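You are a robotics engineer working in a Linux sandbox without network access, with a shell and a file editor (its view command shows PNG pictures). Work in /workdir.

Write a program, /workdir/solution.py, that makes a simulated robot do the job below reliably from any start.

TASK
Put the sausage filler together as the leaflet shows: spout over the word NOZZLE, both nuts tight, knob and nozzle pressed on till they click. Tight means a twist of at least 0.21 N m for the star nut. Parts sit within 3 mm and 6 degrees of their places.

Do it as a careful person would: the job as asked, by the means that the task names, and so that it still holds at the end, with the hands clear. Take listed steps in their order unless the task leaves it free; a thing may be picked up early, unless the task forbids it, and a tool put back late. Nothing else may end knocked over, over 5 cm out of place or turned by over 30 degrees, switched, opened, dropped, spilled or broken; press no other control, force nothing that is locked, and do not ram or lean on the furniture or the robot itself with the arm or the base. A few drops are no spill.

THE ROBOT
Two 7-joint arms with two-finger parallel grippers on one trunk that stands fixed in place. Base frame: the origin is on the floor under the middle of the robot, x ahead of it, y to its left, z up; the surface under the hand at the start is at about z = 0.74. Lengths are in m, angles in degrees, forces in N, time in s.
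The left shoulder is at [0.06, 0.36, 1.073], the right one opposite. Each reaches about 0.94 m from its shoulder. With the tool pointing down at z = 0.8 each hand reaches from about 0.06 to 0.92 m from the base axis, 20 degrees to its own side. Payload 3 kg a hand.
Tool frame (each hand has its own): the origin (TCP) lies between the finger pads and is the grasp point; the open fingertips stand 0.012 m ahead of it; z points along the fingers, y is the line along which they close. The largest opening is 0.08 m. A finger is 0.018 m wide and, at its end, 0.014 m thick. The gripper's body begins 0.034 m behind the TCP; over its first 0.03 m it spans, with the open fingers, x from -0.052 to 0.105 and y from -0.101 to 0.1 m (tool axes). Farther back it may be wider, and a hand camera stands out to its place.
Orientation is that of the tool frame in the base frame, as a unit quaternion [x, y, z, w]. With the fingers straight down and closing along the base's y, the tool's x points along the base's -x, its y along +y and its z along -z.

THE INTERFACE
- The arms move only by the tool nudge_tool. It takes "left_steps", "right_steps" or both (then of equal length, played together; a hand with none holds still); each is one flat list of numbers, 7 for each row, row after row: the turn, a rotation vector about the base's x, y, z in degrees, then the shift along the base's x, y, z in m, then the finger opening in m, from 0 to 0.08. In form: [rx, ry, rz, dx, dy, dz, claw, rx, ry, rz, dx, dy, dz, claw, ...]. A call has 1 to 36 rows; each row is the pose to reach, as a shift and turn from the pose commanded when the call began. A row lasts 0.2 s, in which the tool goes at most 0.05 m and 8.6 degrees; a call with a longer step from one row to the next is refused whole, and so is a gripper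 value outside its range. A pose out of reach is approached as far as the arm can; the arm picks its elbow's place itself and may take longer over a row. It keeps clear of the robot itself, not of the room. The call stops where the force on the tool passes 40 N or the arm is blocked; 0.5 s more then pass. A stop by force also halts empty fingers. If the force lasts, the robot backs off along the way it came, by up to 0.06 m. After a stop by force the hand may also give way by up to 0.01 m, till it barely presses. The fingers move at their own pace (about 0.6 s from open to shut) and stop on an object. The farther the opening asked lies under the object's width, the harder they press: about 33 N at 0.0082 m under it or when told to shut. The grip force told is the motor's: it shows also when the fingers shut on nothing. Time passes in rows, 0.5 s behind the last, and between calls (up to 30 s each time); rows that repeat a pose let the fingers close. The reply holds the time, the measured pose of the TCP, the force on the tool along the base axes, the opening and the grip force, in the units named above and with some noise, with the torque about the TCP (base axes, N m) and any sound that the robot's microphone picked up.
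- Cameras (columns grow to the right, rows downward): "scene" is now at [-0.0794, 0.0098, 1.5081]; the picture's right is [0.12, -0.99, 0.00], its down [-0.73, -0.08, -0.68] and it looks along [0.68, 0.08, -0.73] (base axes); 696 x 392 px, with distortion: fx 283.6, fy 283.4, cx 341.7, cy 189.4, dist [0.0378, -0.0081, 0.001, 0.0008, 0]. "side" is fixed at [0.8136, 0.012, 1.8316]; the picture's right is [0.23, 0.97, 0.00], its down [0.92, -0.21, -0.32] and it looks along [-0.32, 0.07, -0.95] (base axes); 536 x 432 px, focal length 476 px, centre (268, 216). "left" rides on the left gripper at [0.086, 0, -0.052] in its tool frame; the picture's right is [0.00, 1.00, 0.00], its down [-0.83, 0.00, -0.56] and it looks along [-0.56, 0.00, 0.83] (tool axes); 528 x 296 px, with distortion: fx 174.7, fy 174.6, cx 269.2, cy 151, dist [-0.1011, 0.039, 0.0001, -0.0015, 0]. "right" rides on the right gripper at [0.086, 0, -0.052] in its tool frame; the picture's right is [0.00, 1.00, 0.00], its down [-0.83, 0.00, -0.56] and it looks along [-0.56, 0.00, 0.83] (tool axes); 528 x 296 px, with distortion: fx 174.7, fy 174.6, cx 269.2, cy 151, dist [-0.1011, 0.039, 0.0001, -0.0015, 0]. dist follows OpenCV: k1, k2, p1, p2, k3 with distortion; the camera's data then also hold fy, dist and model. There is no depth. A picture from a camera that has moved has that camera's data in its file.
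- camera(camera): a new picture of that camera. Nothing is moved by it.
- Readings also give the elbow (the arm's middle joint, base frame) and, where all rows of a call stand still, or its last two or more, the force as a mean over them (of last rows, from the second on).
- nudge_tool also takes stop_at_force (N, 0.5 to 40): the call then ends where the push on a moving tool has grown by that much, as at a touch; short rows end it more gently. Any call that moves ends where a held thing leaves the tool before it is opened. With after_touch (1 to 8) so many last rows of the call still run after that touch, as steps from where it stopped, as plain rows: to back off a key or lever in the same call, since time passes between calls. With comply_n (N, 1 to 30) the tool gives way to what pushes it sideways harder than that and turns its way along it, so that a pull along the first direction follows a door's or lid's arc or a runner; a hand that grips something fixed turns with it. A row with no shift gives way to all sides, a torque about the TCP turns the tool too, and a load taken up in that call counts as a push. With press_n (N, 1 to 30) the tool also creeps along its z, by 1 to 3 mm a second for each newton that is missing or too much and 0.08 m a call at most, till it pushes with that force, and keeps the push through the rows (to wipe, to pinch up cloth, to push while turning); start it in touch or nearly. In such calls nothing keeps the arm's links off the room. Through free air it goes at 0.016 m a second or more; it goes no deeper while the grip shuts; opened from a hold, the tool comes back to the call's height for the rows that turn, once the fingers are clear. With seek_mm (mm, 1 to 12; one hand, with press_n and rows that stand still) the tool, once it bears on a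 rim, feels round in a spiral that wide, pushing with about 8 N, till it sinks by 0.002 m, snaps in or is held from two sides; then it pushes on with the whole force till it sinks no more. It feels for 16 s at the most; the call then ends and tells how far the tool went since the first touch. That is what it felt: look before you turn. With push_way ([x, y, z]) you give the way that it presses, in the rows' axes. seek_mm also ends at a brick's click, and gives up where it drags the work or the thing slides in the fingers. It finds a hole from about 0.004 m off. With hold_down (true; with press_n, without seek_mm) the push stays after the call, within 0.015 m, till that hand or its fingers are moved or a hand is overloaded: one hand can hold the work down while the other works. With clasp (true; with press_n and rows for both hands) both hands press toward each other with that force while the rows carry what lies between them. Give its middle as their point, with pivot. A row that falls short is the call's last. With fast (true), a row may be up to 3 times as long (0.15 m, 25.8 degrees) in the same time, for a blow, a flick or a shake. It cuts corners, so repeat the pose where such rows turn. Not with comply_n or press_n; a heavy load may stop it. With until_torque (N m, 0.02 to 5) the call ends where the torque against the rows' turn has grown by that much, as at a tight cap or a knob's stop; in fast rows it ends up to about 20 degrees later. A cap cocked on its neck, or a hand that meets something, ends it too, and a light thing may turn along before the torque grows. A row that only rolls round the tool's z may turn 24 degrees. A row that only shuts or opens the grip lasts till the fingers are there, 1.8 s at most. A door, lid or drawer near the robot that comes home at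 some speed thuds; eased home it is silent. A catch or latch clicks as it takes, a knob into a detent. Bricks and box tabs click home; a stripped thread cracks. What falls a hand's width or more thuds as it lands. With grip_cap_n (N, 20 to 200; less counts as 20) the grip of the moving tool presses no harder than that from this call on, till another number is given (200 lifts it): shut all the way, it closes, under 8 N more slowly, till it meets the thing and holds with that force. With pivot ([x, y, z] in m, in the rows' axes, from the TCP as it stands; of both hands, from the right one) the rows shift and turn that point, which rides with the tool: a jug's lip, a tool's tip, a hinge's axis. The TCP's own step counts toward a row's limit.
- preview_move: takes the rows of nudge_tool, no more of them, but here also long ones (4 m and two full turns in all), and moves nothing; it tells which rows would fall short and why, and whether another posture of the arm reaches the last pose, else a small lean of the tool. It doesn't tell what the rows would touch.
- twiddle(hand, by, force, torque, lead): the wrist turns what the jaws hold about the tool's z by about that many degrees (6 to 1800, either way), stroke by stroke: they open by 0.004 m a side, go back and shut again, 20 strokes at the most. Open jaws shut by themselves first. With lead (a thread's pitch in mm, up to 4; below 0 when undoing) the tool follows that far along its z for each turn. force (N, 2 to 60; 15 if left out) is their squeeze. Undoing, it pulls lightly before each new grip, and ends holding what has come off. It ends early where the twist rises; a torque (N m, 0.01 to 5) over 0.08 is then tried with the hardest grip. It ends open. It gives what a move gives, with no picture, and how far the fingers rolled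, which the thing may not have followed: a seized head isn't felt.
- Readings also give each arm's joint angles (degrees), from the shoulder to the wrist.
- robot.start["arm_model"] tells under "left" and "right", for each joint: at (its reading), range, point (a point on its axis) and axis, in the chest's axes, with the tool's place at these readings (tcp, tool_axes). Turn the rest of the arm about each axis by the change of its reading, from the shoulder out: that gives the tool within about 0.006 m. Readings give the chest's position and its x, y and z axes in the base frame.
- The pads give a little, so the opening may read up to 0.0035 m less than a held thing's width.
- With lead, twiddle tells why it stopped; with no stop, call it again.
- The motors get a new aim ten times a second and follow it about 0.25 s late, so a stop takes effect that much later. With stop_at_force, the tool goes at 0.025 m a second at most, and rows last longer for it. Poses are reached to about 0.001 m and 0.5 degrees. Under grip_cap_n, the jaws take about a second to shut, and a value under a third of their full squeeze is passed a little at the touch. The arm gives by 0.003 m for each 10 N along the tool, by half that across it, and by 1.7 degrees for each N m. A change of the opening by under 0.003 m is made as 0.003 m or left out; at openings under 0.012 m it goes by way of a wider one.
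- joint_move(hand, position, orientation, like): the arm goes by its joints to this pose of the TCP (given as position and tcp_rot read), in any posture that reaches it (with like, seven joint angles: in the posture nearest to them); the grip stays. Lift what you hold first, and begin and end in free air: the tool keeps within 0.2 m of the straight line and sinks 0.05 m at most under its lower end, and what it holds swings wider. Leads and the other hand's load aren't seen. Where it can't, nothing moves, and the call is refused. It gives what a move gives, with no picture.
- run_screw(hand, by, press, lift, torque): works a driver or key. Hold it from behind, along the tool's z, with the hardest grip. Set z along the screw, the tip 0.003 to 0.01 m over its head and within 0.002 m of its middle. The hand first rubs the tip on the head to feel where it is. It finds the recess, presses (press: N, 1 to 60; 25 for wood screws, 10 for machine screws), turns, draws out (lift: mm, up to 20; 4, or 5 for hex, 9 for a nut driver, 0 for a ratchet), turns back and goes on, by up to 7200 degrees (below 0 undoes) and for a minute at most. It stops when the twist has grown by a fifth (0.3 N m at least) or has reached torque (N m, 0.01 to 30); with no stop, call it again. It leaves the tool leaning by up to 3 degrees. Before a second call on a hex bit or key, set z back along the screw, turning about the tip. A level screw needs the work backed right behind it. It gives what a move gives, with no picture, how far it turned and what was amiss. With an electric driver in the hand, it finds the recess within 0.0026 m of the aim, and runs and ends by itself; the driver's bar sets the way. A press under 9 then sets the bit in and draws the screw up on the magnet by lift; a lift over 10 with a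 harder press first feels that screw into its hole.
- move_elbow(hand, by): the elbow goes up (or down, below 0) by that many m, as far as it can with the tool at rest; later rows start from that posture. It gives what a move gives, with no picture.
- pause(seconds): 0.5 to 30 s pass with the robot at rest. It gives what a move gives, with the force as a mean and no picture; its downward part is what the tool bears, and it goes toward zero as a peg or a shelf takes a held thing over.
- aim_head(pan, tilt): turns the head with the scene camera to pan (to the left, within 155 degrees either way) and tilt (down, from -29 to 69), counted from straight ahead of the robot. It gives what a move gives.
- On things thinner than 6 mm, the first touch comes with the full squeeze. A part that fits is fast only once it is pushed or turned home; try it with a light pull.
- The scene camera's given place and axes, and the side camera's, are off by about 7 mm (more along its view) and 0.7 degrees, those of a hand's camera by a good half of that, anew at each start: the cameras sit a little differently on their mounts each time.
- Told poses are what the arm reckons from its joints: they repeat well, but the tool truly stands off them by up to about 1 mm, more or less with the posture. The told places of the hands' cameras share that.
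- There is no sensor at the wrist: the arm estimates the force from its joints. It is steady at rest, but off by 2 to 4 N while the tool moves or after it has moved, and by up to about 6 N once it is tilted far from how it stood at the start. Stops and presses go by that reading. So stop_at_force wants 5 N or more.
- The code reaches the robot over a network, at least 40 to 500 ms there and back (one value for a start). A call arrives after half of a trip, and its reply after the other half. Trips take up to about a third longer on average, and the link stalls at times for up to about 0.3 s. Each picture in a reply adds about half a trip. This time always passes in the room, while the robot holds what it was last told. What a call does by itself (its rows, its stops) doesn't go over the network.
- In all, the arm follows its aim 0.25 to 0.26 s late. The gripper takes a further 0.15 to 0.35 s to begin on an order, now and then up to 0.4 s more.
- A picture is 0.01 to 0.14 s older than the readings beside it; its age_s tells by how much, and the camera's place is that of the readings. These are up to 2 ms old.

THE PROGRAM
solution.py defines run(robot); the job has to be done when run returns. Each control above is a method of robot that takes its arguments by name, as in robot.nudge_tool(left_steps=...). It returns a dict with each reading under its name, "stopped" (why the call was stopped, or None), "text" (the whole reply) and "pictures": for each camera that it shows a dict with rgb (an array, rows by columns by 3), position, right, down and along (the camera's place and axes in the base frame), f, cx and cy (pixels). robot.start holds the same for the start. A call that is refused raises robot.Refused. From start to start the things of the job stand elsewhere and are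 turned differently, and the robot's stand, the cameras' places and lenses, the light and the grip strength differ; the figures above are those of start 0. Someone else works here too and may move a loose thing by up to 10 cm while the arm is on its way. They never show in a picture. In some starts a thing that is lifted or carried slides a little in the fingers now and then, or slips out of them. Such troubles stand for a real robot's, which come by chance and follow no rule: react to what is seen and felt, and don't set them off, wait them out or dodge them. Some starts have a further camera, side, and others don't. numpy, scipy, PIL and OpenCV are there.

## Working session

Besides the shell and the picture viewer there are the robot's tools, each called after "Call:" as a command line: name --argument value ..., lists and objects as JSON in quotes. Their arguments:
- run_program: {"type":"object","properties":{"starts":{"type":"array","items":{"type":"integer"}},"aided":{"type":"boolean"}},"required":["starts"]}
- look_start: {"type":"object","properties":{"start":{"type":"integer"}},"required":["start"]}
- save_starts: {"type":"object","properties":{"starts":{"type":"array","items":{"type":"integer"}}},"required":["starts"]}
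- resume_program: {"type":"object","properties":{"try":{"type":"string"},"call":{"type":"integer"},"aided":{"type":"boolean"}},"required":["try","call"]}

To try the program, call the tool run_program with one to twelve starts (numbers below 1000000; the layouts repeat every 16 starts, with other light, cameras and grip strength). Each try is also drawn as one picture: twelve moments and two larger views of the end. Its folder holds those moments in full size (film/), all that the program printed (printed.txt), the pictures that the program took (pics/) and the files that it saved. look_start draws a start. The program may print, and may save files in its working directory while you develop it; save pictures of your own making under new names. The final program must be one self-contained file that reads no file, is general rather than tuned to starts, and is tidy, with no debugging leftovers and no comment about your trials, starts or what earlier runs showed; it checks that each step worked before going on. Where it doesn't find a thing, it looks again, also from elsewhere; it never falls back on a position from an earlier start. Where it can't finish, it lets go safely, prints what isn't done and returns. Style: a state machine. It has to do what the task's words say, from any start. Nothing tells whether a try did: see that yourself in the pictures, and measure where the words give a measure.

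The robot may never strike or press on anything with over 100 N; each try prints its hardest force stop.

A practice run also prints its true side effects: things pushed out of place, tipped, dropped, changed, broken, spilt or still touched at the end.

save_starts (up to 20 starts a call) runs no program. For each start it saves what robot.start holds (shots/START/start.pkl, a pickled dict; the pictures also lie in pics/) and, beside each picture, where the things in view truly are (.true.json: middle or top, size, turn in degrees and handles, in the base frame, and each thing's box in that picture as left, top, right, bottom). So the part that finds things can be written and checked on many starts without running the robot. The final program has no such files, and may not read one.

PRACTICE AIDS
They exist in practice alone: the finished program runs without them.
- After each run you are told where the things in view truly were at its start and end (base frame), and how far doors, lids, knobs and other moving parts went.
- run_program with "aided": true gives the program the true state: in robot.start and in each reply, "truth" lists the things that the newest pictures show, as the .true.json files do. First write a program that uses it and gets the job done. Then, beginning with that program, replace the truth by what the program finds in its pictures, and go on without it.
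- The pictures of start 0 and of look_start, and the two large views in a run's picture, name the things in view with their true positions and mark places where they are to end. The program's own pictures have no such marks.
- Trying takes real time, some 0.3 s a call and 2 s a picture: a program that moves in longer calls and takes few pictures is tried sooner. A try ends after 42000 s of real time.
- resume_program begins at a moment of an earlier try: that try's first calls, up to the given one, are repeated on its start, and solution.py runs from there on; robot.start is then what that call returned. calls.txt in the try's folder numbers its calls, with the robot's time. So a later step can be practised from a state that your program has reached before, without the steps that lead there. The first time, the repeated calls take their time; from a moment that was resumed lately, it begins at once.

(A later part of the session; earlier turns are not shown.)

View /workdir/tmp/pm.png

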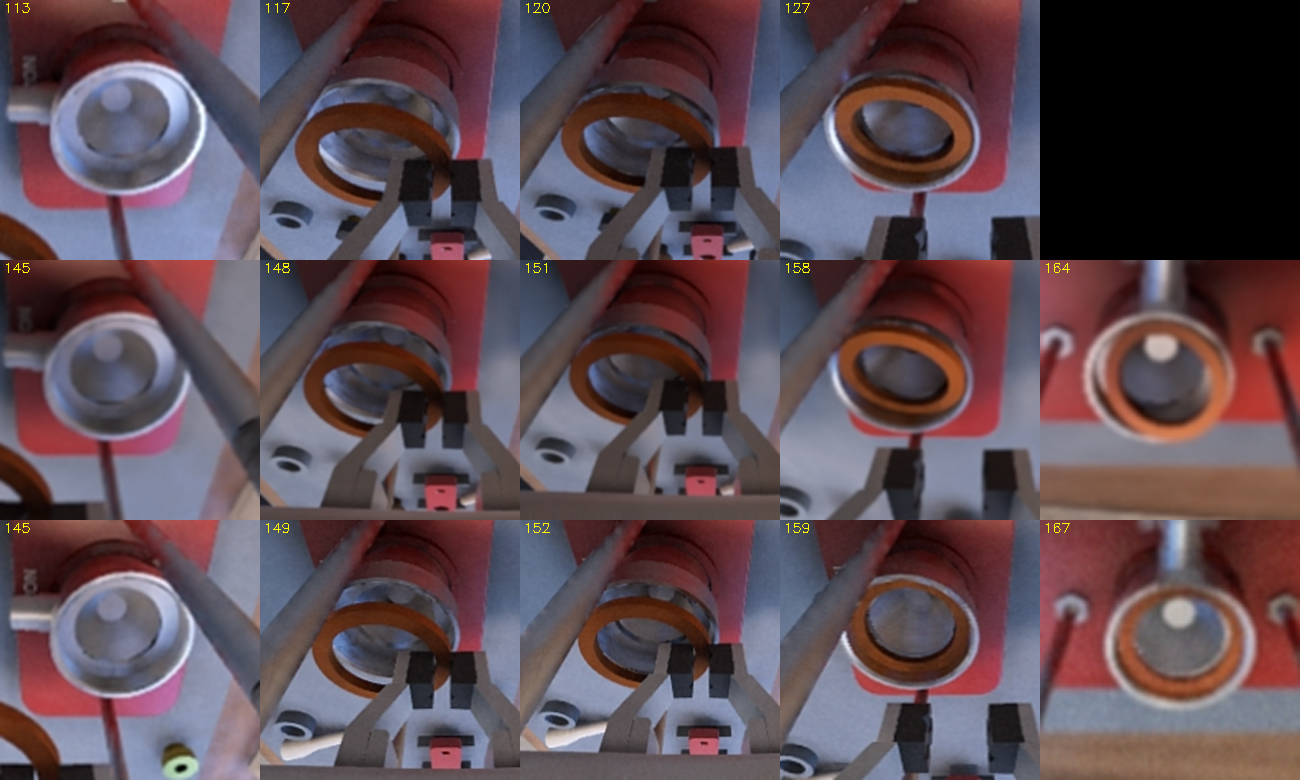

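```bash
cd /workdir; md5sum solution.py tmp/solution_040.py; cat src/[0-9]*.py | md5sum; wc -l solution.py
```

```text
45335431ea41a560a8d6ed27d496b3bf  solution.py
45335431ea41a560a8d6ed27d496b3bf  tmp/solution_040.py
45335431ea41a560a8d6ed27d496b3bf  -
2951 solution.py
```

```bash
cd /workdir; cat src/45_plan.py
```

```text
# ---------------------------------------------------------------- steps and grips

# A part's seat on its base. Along its way in, counted back from the seat: where it is clear of everything,
# where it enters and where the hand lets go; and the push (N) that seats it.
Step = namedtuple("Step", "name kind base seat clear mouth short push")
STEPS = [
    Step("outlet head", "head", "stand", at_mm(0, 0, 16), 12 * MM, 4 * MM, 0, 8),
    Step("sealing ring", "ring", "head", at_mm(0, 0, 33.5), 14 * MM, 14 * MM, 12.5 * MM, 0),
    Step("barrel", "barrel", "head", at_mm(0, 0, 38.5), 9 * MM, 9 * MM, 0, 14),
    Step("plunger", "plunger", "barrel", at_mm(0, 0, 0), 105 * MM, 105 * MM, 0, 28),
    Step("cross bar", "bar", "stand", at_mm(0, 0, 159.5), 62 * MM, 29 * MM, 0, 0),
    Step("guide bush", "bush", "plunger", at_mm(0, 0, 107), 60 * MM, 60 * MM, 0, 22),
    Step("right star nut", "nut", "stand", at_mm(0, -ROD_Y, 171.5), 17 * MM, 17 * MM, 7.3 * MM, 0),
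    Step("left star nut", "nut", "stand", at_mm(0, ROD_Y, 171.5), 17 * MM, 17 * MM, 7.3 * MM, 0),
    Step("knob", "knob", "plunger", at_mm(0, 0, 154.3), 13 * MM, 13 * MM, 0, 28),
    Step("nozzle", "nozzle", "head", at_mm(-40, 0, 18.5, turn(EY, -90)), 16 * MM, 16 * MM, 0, 28),
]

# In mm: the height on the part's axis that the pads take, how far the TCP stays behind it,
# how far it lies aside along the closing line, and the part's width there.
Grip = namedtuple("Grip", "height back aside width")
GRIPS = {"head": Grip(43, 5, 32.5, 5), "ring": Grip(5, 9.5, 26.5, 7), "barrel": Grip(95, 3, 0, 60),
         "plunger": Grip(158, 2, 0, 10), "bar": Grip(8, 7, 0, 36), "bush": Grip(18, 9, 0, 28),
         "nut": Grip(15, 8, 0, 31), "knob": Grip(20.5, 2, 0, 43), "nozzle": Grip(19.5, 4, 0, 26)}
RIGHTING_GRIPS = {"head": [Grip(40, 0, 0, 69)], "plunger": [Grip(42, 0, 0, 10)], "bush": [Grip(15, 0, 0, 28)],
                  "nozzle": [GRIPS["nozzle"], Grip(44, 0, 0, 19), Grip(58, 0, 0, 16)]}
HEAD_BY_FOOT = Grip(15, 0, 0, 56)
# In mm: the height on the part at which the fingertips can press it home, and their opening for that.
BEARINGS = {"head": (47, 52), "ring": (5, 25), "barrel": (105, 44), "plunger": (167, 0), "bar": (12, 0),
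            "bush": (20, 14), "nut": (22, 0), "knob": (30, 0), "nozzle": (85, 0)}
# In mm: the bar is held this far from its middle, where the plunger's rod comes through.
BAR_OFF_CENTRE = 35.0
# How much wider than a part the fingers open round it.
PLAY = 19 * MM
# How far over its goal, or beside it, a hand halts to look.
HOVER = BESIDE = 0.06
# How high a part is carried where nothing is in its way.
LOW = 0.025
# The room round a hand that is enough for a safe grasp.
AMPLE = 4 * MM
RUN_UP, LONGEST_SHOVE = 7 * MM, 0.05
# Where a fingertip can bear on the lying nozzle's cone: the height and the radius there.
CONE = 30 * MM, 11 * MM
# Nearer to the robot than this, a hand has little room to lean.
CRAMPED_X = 0.42
# The costs of a grasp that is only for want of a better one, and of what can't be done.
RISKY, NEVER = 8.0, math.inf

Grasp = namedtuple("Grasp", "pose width cost")
Plan = namedtuple("Plan", "cost arm grasp direct room")
Shove = namedtuple("Shove", "cost arm tool opening shift")


def grasp_of(grip, spin, lean=0.0, along=0.0):
    """A grasp, with the tool's pose in the part's frame."""
    tool = spun(np.eye(4), spin) @ at_mm(along, grip.aside, grip.height, attitude(0, lean)) @ at_mm(0, 0, -grip.back)
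    return Grasp(tool, grip.width * MM, 0.0)


def all_round(kind, grip, step=15):
    """The grip, on either side for a wall, with the spins from which the part can be taken."""
    spins = (90, -90) if kind == "bar" else range(-90, 270, 36 if kind == "nut" else step)
    return itertools.product(dict.fromkeys([grip, grip._replace(aside=-grip.aside)]), spins)


def fitting_grasps(part):
    """The grasps with which the part can go straight into its seat."""
    grip = GRIPS[part.kind]
    if part.kind == "nozzle":
        return [grasp_of(grip, heading(part.pose[2, :3]), lean) for lean in (62, 65, 68)] if part.tilt > 60 else []
    if part.tilt > 25:
        return []
    if part.kind == "bar":
        return [grasp_of(grip, spin, lean, BAR_OFF_CENTRE)._replace(cost=lean / 5)
                for spin in (90, -90) for lean in (0, 10)]
    leans = (0, 15, -15) if part.kind == "plunger" else (0,)
    return [grasp_of(*way, lean) for lean in leans for way in all_round(part.kind, grip)]


def plumb_grasps(part):
    """Grasps with the hand about upright for a part that leans on something; the pads will turn it square."""
    grasps, grip = [], GRIPS[part.kind]
    for way, lean in itertools.product(all_round(part.kind, grip, 5), (0, 5, -5)):
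        grasp = grasp_of(*way)
        pads = apply(grasp.pose, EZ * grip.back * MM)
        tool = turned(grasp.pose, swing(-EZ, -part.pose[2, :3]), pads)
        grasps.append(Grasp(turned(tool, turn(tool[:3, 1], lean), pads), grasp.width, 1 + abs(tool[2, 1]) * 10))
    return grasps


def upright_grasps(part):
    """Grasps from above for moving a part that stands upright."""
    grip, grasps = GRIPS[part.kind], []
    if part.kind == "nozzle":
        grip = grip._replace(height=78, width=14)
    if part.kind in ("nut", "knob"):
        shallow = grip._replace(back=grip.back + 3.5)
        grasps += [grasp_of(*way)._replace(cost=3) for way in all_round(part.kind, shallow)]
    easy = 0 if grip.aside or part.kind == "bar" else 20
    alongs = (0, 25, -25, 45, -45) if part.kind == "bar" else (0,)
    for way, lean, along in itertools.product(all_round(part.kind, grip), (0, 20, -20, 35, -35), alongs):
        grasps.append(grasp_of(*way, lean, along)._replace(cost=RISKY * ((abs(lean) > easy) + (abs(along) > 25))))
    return grasps


def inverted_grasps(part):
    """Grasps for a part that stands on its head."""
    grips = RIGHTING_GRIPS.get(part.kind, [GRIPS[part.kind]])
    spins = range(-90, 270, 36 if part.kind == "nut" else 10)
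    if part.kind == "head":
        grips, spins = [HEAD_BY_FOOT], (0, 180)
    leans = (0, 15, -15, 20, -20, 25, -25, 35, -35)
    return [grasp_of(grip._replace(back=back), spin, 180 + lean)._replace(cost=back / 2)
            for grip, back, spin, lean in itertools.product(grips, (7, 10, 13), spins, leans)]


def lying_grasps(part):
    """Grasps across a part that lies on its side."""
    grasps, up = [], part.pose[2, :3]
    grips, leans = RIGHTING_GRIPS.get(part.kind, [GRIPS[part.kind]]), (-15, 0, 15, 25, 31, 38, 45, 52)
    for grip, back, spin, lean in itertools.product(grips, (-2, 2, 5, 8), (0, 180), leans):
        grasp = grasp_of(grip._replace(back=back), heading(up) + spin, lean - part.tilt if spin else part.tilt - lean)
        for skew in (0, -20, 20, -35, 35, -45, 45) if lean < 20 and part.kind in ("nozzle", *WAIST) else (0,):
            cost = back / 6 + abs(skew) / 10 + (grip.width < 20) + RISKY * (skew != 0 and part.kind in WAIST)
            wider = abs(skew) * (0.1 if part.kind in WAIST else 0.4) * MM
            grasps.append(Grasp(turned(grasp.pose, turn(up, skew), EZ * grip.height * MM), grasp.width + wider, cost))
    return grasps


def relay_grasps(part):
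    """The grasps with which the part can be stood up or laid down elsewhere."""
    if part.tilt > 160:
        return inverted_grasps(part)
    grasps = plumb_grasps(part) if 3 < part.tilt < 50 else []
    return grasps + (upright_grasps(part) if part.tilt < 25 else lying_grasps(part))


def held_by(grasp):
    """The part's pose in the tool's frame once the pads have turned it square to them."""
    held = inverse(grasp.pose)
    return turned(held, swing(held[:3, 2], held[:3, 2] * (1, 0, 1)), np.zeros(3))


def aligned(kind, seat, held, rotation):
    """The tool's pose that has the held part at its seat, as near to the rotation as the part's symmetry allows."""
    m = seat[:3, :3].T @ rotation @ held[:3, :3]
    spin = math.degrees(math.atan2(m[1, 0] - m[0, 1], m[0, 0] + m[1, 1]))
    if kind in ("head", "bar"):
        spin -= wrap(spin, PERIOD[kind])
    return spun(seat, spin) @ inverse(held)


def load_box(part, held):
    return held @ pose(part.shape.middle), (part.shape.high - part.shape.low) / 2


def ridge(heights):
    """The heights of a string drawn taut over these."""
    corners = []
    for k, height in enumerate(heights):
        while len(corners) > 1:
            before, last = corners[-2:]
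            if heights[last] >= np.interp(last, (before, k), (heights[before], height)):
                break
            corners.pop()
        corners.append(k)
    return np.interp(range(len(heights)), corners, [heights[k] for k in corners])


def terraces(heights):
    """The heights of a way over these that rises as late and sinks as early as it can."""
    return np.minimum(np.maximum.accumulate(heights), np.maximum.accumulate(heights[::-1])[::-1])


class Planner:
    """Chooses arms, grips and ways for handling one part, clear of everything else in the scene."""

    def __init__(self, scene, arms, part=None, busy=()):
        self.scene, self.arms, self.part = scene, arms, part
        rests = [thing for thing in scene.fixtures if part and thing.kind == f"{part.kind} rests" and not part.held
                 and part.tilt < 3 and flat(thing.middle - part.middle) < 0.01]
        arms_at_work = [wires(arm.boxes(arm.pose, arm.opening)) for arm in busy]
        self.cloud = np.vstack([scene.cloud(part, *rests), *arms_at_work])
        self.known = {}

    def room(self, boxes):
        """How far the boxes stay from the things, and from the board and the table."""
        edges = wires(boxes)
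        near = np.all((self.cloud > edges.min(0) - 0.05) & (self.cloud < edges.max(0) + 0.05), 1)
        return min(gap(self.cloud[near], boxes), gap(edges, self.scene.walls)), gap(edges, self.scene.floors)

    def strain(self, arm, tool, opening, lift=HOVER):
        """The cost of coming down to this pose: low with room and reach to spare, NEVER without."""
        key = (arm.side, opening, lift, (np.round(tool, 4) + 0.0).tobytes())
            self.known[key] = NEVER
            slack = min(arm.slack(tool), arm.slack(raised(tool, lift)),
                        arm.slack(raised(tool, self.scene.rods_cleared + 0.02 - tool[2, 3])) + 5 * MM)
            if slack > 0:
                room, floor = self.room(arm.boxes(tool, opening))
                if min(room, floor) > 0.5 * MM:
                    room = min(room, self.room(arm.boxes(raised(tool, 0.03), opening))[0])
                if min(room, floor) > 0.5 * MM:
                    self.known[key] = (20 * MM / min(room + 2 * MM, 20 * MM) + 3 * MM / min(floor + MM, 4 * MM)
                                       + max(0.04 - slack, 0) / 0.015 + arm.awkwardness(tool))

    def pick_cost(self, arm, grasp):
        if gap(self.part.shape.cloud, placed(grasp.pose, HAND_BOXES)) < 2 * MM:
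            return NEVER
        tool = self.part.pose @ grasp.pose
        failures = sum(1 if turn_between(tool, tried) < 20 else 0.3 for hand, tried in self.part.failed if hand is arm)
        return (grasp.cost + angle(tool[:3, 2], -EZ) / 15 + 3 * failures
                + self.strain(arm, tool, min(grasp.width + PLAY, OPEN)))

    def seating(self, arm, step, held):
        """The cost and the tool's pose for bringing the part, held like this, into its seat."""
        if step.kind == "nut" and angle(held[:3, 2], -EZ) > 5:
            return NEVER, None
        seat = self.scene.seat(step)
        seat = shifted(seat, seat[:3, 2] * step.short)
        yaws = [0] if step.kind == "nozzle" else range(0, 360, 15)
        tools = [aligned(step.kind, seat, held, self.scene.stand.pose[:3, :3] @ attitude(yaw)) for yaw in yaws]
        opening = GRIPS[step.kind].width * MM + PLAY * 0.6
        lift = max(step.clear - step.short + 0.02, self.scene.rods_cleared - seat[2, 3])
        if step.kind == "nozzle":
            lift = HOVER
        return min(((self.strain(arm, tool, opening, lift), tool) for tool in tools), key=lambda found: found[0])

    def spots(self):
        """Places on the board with free room round them, the best first. The nozzle may have to change hands there."""
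        points = apply(self.scene.board, lattice((0.12, 0.02), (0.36, 0.02), (0, 1)))
        room = cKDTree(self.scene.cloud(self.part)[:, :2]).query(points[:, :2])[0]
        needed, per_metre = (min, 0.03) if self.part.kind == "nozzle" else (max, 0.08)
        reach = [needed(arm.slack(pose(point + EZ * 0.1, DOWN)) for arm in self.arms) for point in points]
        worth = (np.minimum(room, 0.08) + np.minimum(self.scene.within_board(points), 0.06)
                 + np.clip(reach, -0.02, 0.03) - per_metre * np.linalg.norm(points - self.part.middle, axis=1)
                 - 0.3 * np.maximum(CRAMPED_X - points[:, 0], 0))
        chosen = []
        for k in np.argsort(-worth):
            if room[k] > self.part.shape.high[0] + 0.015 and all(flat(points[k] - other) > 0.08 for other in chosen):
                chosen.append(points[k])
        return chosen[:4]

    def put_down(self, arm, held, width, spots):
        """The cost and the tool's pose for setting the held part on the board.

        It is stood upright if it can be, else laid down toward the robot, else left on its head.
        """
        part, best, axis = self.part, (NEVER, None), DOWN @ held[:3, 2]
        tilts = [(0, 0), (float(np.clip(part.tilt, 60, 95)), 12)]
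        if part.tilt > 160:
            tilts.append((180, 25))
        for tilt, extra in [(95, 0)] if part.kind == "nozzle" else tilts:
            wanted = turn(EZ, heading(axis)) @ turn(EY, tilt) @ EZ
            full = angle(axis, wanted)
            leans = sorted({min(full, most) for most in (62, 52, 45, 38, 31, 25)}, reverse=True)
            for lean, (rank, spot), yaw in itertools.product(leans, enumerate(spots), range(0, 360, 30)):
                if full - lean > (0.1 if part.shape.high[2] > 0.1 else 16):
                    continue
                rotation = turn(EZ, yaw) @ (turn(np.cross(axis, wanted), lean) @ DOWN if lean > 0.1 else DOWN)
                askew = angle(rotation @ held[:3, 2], -EX) if tilt else 0
                cost = extra + (full - lean) / 4 + lean / 20 + rank / 2 + askew / 15
                if cost + 1.7 < best[0]:
                    points = apply(pose(rotation=rotation) @ held, part.shape.cloud)
                    tool = pose(spot - np.r_[(points.min(0) + points.max(0))[:2] / 2, points[:, 2].min()], rotation)
                    if self.room([load_box(part, tool @ held)])[0] > 8 * MM:
                        cost += self.strain(arm, tool, min(width + PLAY, OPEN))
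                        best = min(best, (cost, tool), key=lambda found: found[0])
        return best

    def untipped(self, arm, tool, held):
        """A pose that has the held part low over its new place, still lying as it was taken up; or None."""
        if self.part.tilt - angle((tool @ held)[:3, 2], EZ) <= 30:
            return None
        yaw = wrap(heading(tool[:3, 1]) - heading(arm.pose[:3, 1]))
        for share in (1, 0.5, 0):
            before = pose(tool[:3, 3], turn(EZ, yaw * share) @ arm.pose[:3, :3])
            lowest = apply(before @ held, self.part.shape.cloud)[:, 2].min()
            before = raised(before, self.scene.board_top + LOW - lowest)
            boxes = arm.boxes(before, arm.opening) + [load_box(self.part, before @ held)]
            if min(*self.room(boxes), arm.slack(before)) > 0.01:
                return before
        return None

    def plan(self, step, direct):
        """The cheapest way to take the part up, either to fit it or to set it down better; or None."""
        best, onward = None, {}
        spots = [] if direct else self.spots()
        grasps = fitting_grasps(self.part) if direct else relay_grasps(self.part)
        picks = [(self.pick_cost(arm, grasp), arm, grasp) for arm in self.arms for grasp in grasps]
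        for cost, arm, grasp in sorted(picks, key=lambda pick: pick[0]):
            if cost + 2 >= (best.cost if best else NEVER):
                break
            held = held_by(grasp)
            key = (arm.side, *np.round(held[:3, 2:] if self.part.kind in WAIST else held, 4).flat, grasp.width)
            if key not in onward:
                landing = self.seating(arm, step, held) if direct else self.put_down(arm, held, grasp.width, spots)
                onward[key] = landing[0]
            if cost + onward[key] < (best.cost if best else NEVER):
                room = self.room(arm.boxes(self.part.pose @ grasp.pose, min(grasp.width + PLAY, OPEN)))[0]
                best = Plan(cost + onward[key], arm, grasp, direct, room)
        return best

    def pushers(self):
        """Ways to push the lying nozzle along: the shut fingers behind an end, or one open finger on its cone."""
        part, ways = self.part, []
        floor, axis = apply(part.pose, part.shape.cloud)[:, 2].min(), heading(part.pose[:3, 2])
        for side, skew, lean in itertools.product((90, -90), range(-20, 21, 10), range(-30, 31, 5)):
            cost = abs(skew) / 12 + abs(lean) / 10
            rotation, along = attitude(axis + side + skew, lean), level(axis + skew)
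            for end, sign in ((0, 1), (part.shape.high[2], -1)):
                low_end = np.r_[apply(part.pose, EZ * end)[:2], floor + (3.5 + abs(lean) / 7) * MM]
                tips = low_end - sign * along * (0.015 + RUN_UP)
                ways.append((cost, pose(tips, rotation) @ pose(-EZ * FINGERTIP), 0.0, sign * level(axis)))
            for opening, roll in itertools.product((0.045, OPEN), (0, 10)):
                centre = apply(part.pose, EZ * CONE[0])
                tool = pose(centre - along * opening / 2, rotation) @ pose(-EZ * (FINGERTIP + CONE[1]))
                tool = turned(tool, turn(np.cross(along, EZ), roll), centre)
                ways.append((cost + 3 + roll / 10, tool, opening, -level(axis)))
        return [Shove(cost + self.strain(arm, tool, opening), arm, tool, opening, way)
                for arm in self.arms for cost, tool, opening, way in ways]

    def shove(self):
        """The cheapest push that takes the nozzle from a tight place toward one where it can be gripped, or None."""
        part, best = self.part, Shove(NEVER, None, None, None, None)
        body, things = apply(part.pose, part.shape.cloud), cKDTree(self.cloud)
        grasps = [grasp_of(GRIPS[part.kind], heading(part.pose[2, :3]) + spin, sign * (part.tilt - lean))
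                  for spin, sign in ((0, 1), (180, -1)) for lean in (0, 38)]

        def free(shift):
            points = body + shift
            return min(gap(points, self.scene.walls), things.query(points)[0].min(),
                       gap(points + EZ * 6 * MM, self.scene.floors))

        least = min(free(np.zeros(3)), 3 * MM) - 2 * MM
        pushes = sorted(self.pushers(), key=lambda push: push.cost)[:100]
        for push, aside in itertools.product(pushes, range(-30, 31, 5)):
            way = turn(EZ, aside) @ push.shift
            for length in np.arange(0.02, 0.3, 0.02):
                cost = push.cost + abs(aside) / 6 + length / 0.04
                if (cost >= best.cost or free(way * length) < least
                        or self.strain(push.arm, shifted(push.tool, way * length), push.opening) == NEVER):
                    break
                moved = shifted(part.pose, way * (length - 0.015))
                if any(self.strain(arm, moved @ grasp.pose, grasp.width + PLAY) < 6
                       for arm in self.arms for grasp in grasps):
                    best = push._replace(cost=cost, shift=way * (min(length, LONGEST_SHOVE) + RUN_UP))
        return best if best.arm else None

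    def bearing(self, step):
        """The arm, its pose and its opening for pressing the part home with the fingertips."""
        height, opening = BEARINGS[step.kind]
        place = self.part.pose
        if step.kind == "nozzle":
            before_tip = apply(place, EZ * (height + 9) * MM)
            tools = [pose(before_tip, attitude(heading(place[:3, 2]) + yaw)) for yaw in (0, 180)]
        else:
            aside = BAR_OFF_CENTRE * (step.kind == "bar")
            leans = (0, 10, -10) if step.kind == "knob" else (0,)
            tools = [place @ at_mm(0, side * aside, height, attitude(yaw, lean)) @ pose(-EZ * FINGERTIP)
                     for side in (1, -1) if side * aside * place[2, 1] > -1
                     for yaw in range(0, 360, 15) for lean in leans]
        ways = [(self.strain(arm, tool, opening * MM) + angle(tool[:3, 2], -EZ) / 2, arm, tool)
                for arm in self.arms for tool in tools]
        cost, arm, tool = min(ways, key=lambda way: way[0])
        return (arm, tool, opening * MM) if cost < NEVER else None

    def viewpoints(self, points, others, count):
        """An arm and up to so many poses from which it sees the points past the others, from different sides."""
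        found, chosen, centre = [], [], points.mean(0)
        lowest = self.scene.unknown_top() + FINGERTIP + 0.015
        for arm, distance, tilt, yaw in itertools.product(self.arms, (0.2, 0.26, 0.33), (5, 30), range(0, 360, 30)):
            tool = looking_at(centre, attitude(yaw, tilt), distance)
            if arm.slack(tool) > 0.015 and tool[2, 3] > lowest:
                share = in_sight(points, apply(tool, CAMERA[:3, 3]), others).mean()
                if share > 0.1:
                    found.append((distance * 20 + arm.awkwardness(tool) - 5 * share, arm, tool))
        for _, arm, tool in sorted(found, key=lambda view: view[0]):
            ray = apply(tool, CAMERA[:3, 3]) - centre
            if len(chosen) < count and all(hand is arm and angle(ray, other) > 25 for hand, _, other in chosen):
                if min(self.room(arm.boxes(tool, OPEN))) > 0.03 and self.route(arm, tool):
                    chosen.append((arm, tool, ray))
        return [(arm, tool) for arm, tool, _ in chosen]

    def lookout(self, arm, over, held):
        """The lowest lane by which the loaded hand can come to over the seat: its start, and where to look."""
        def free(tool):
            boxes = arm.boxes(tool, arm.opening) + placed(tool, [load_box(self.part, held)])
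            return arm.slack(tool) > 5 * MM and self.room(boxes)[0] > 8 * MM

        highest = max(self.scene.rods_cleared - (over @ held)[2, 3], 0)
        axes = [unit(axis * (1, 1, 0)) for axis in (over[:3, 1], self.scene.stand.pose[:3, 0])]
        ways = [sign * axis for axis in axes if abs(axis @ over[:3, 1]) > 0.6 for sign in (1, -1)]
        ways.sort(key=lambda way: way @ (over[:3, 3] - arm.position))
        for rise in [*np.arange(0, highest, 0.015), highest]:
            above = raised(over, rise)
            for length, way in itertools.product((2, 1) if rise < highest else (1,), ways):
                start = shifted(above, way * length * BESIDE)
                if all(map(free, [start, *arm.line(start, above, 0.016)])):
                    return start, shifted(above, way * BESIDE)
        return above, above

    def route(self, arm, goal, load=()):
        """Waypoints to the goal, or None. A load goes round a tall thing rather than over it, if the board has room."""
        start, straight = arm.pose, self.route_by(arm, [goal], load)

        def climb(tools):
            length = sum(flat((a - b)[:3, 3]) for a, b in zip([start, *tools], tools))
            return max(tool[2, 3] for tool in tools) + 0.15 * length

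        if not (load and straight) or max(tool[2, 3] for tool in straight) < max(start[2, 3], goal[2, 3]) + 0.02:
            return straight
        routes, line = [straight], arm.line(start, goal, 0.01, 4)
        sideways = unit(np.cross(EZ, goal[:3, 3] - start[:3, 3]))
        for shares, bow in itertools.product(((0.5,), (0.15, 0.85)), (-0.14, -0.07, 0.07, 0.14)):
            bends = [shifted(line[int(share * len(line))], sideways * bow) for share in shares]
            if all(self.scene.within_board((bend @ load[0][0])[:3, 3]) > 0.03 for bend in bends):
                routes.append(self.route_by(arm, [*bends, goal], load))
        return min(filter(None, routes), key=climb)

    def route_by(self, arm, bends, load):
        """Waypoints over the bends to the last of them: up, across as low as there is room, and down; or None."""
        start, goal = arm.pose, bends[-1]
        stops, turning = [start], {0}
        for bend in bends:
            stops += arm.line(stops[-1], bend, 0.03, 12)
            turning.add(len(stops) - 1)
        low, least = min(start[2, 3], goal[2, 3]), min(arm.slack(start), 0) - 6 * MM
        if flat(goal[:3, 3] - start[:3, 3]) > 0.06:
            sag = max([FINGERTIP, *(start[2, 3] - wires(placed(start, load))[:, 2] if load else [])])
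            low = (self.scene.unknown_top() if load else self.scene.loose_top()) + sag + 0.015

        def height_for(stop):
            best = (6 * MM, None)
            for height in np.arange(low, 1.25, 0.015):
                tool = raised(stop, height - stop[2, 3])
                if arm.slack(tool) > least:
                    room = min(self.room(arm.boxes(tool, max(arm.claw, arm.opening)) + placed(tool, load)))
                    best = max(best, (room, height), key=lambda found: found[0])
                    if room > 0.02:
                        break
            return best[1]

        needs = [height_for(stop) for stop in stops]
        if None in needs:
            return None
        needs = [max(needs[max(k - 1, 0):k + 2]) for k in range(len(needs))]
        needs[0], needs[-1] = max(needs[0], start[2, 3]), max(needs[-1], goal[2, 3])
        heights = terraces(needs) if load else ridge(needs)
        tools = [raised(stop, height - stop[2, 3]) for stop, height in zip(stops, heights)]
        turning.update(np.flatnonzero(np.abs(np.diff(heights, 2)) > 0.01 * MM) + 1)
        return [*(tools[k] for k in sorted(turning)), goal] if min(map(arm.slack, tools)) > least - 6 * MM else None
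```

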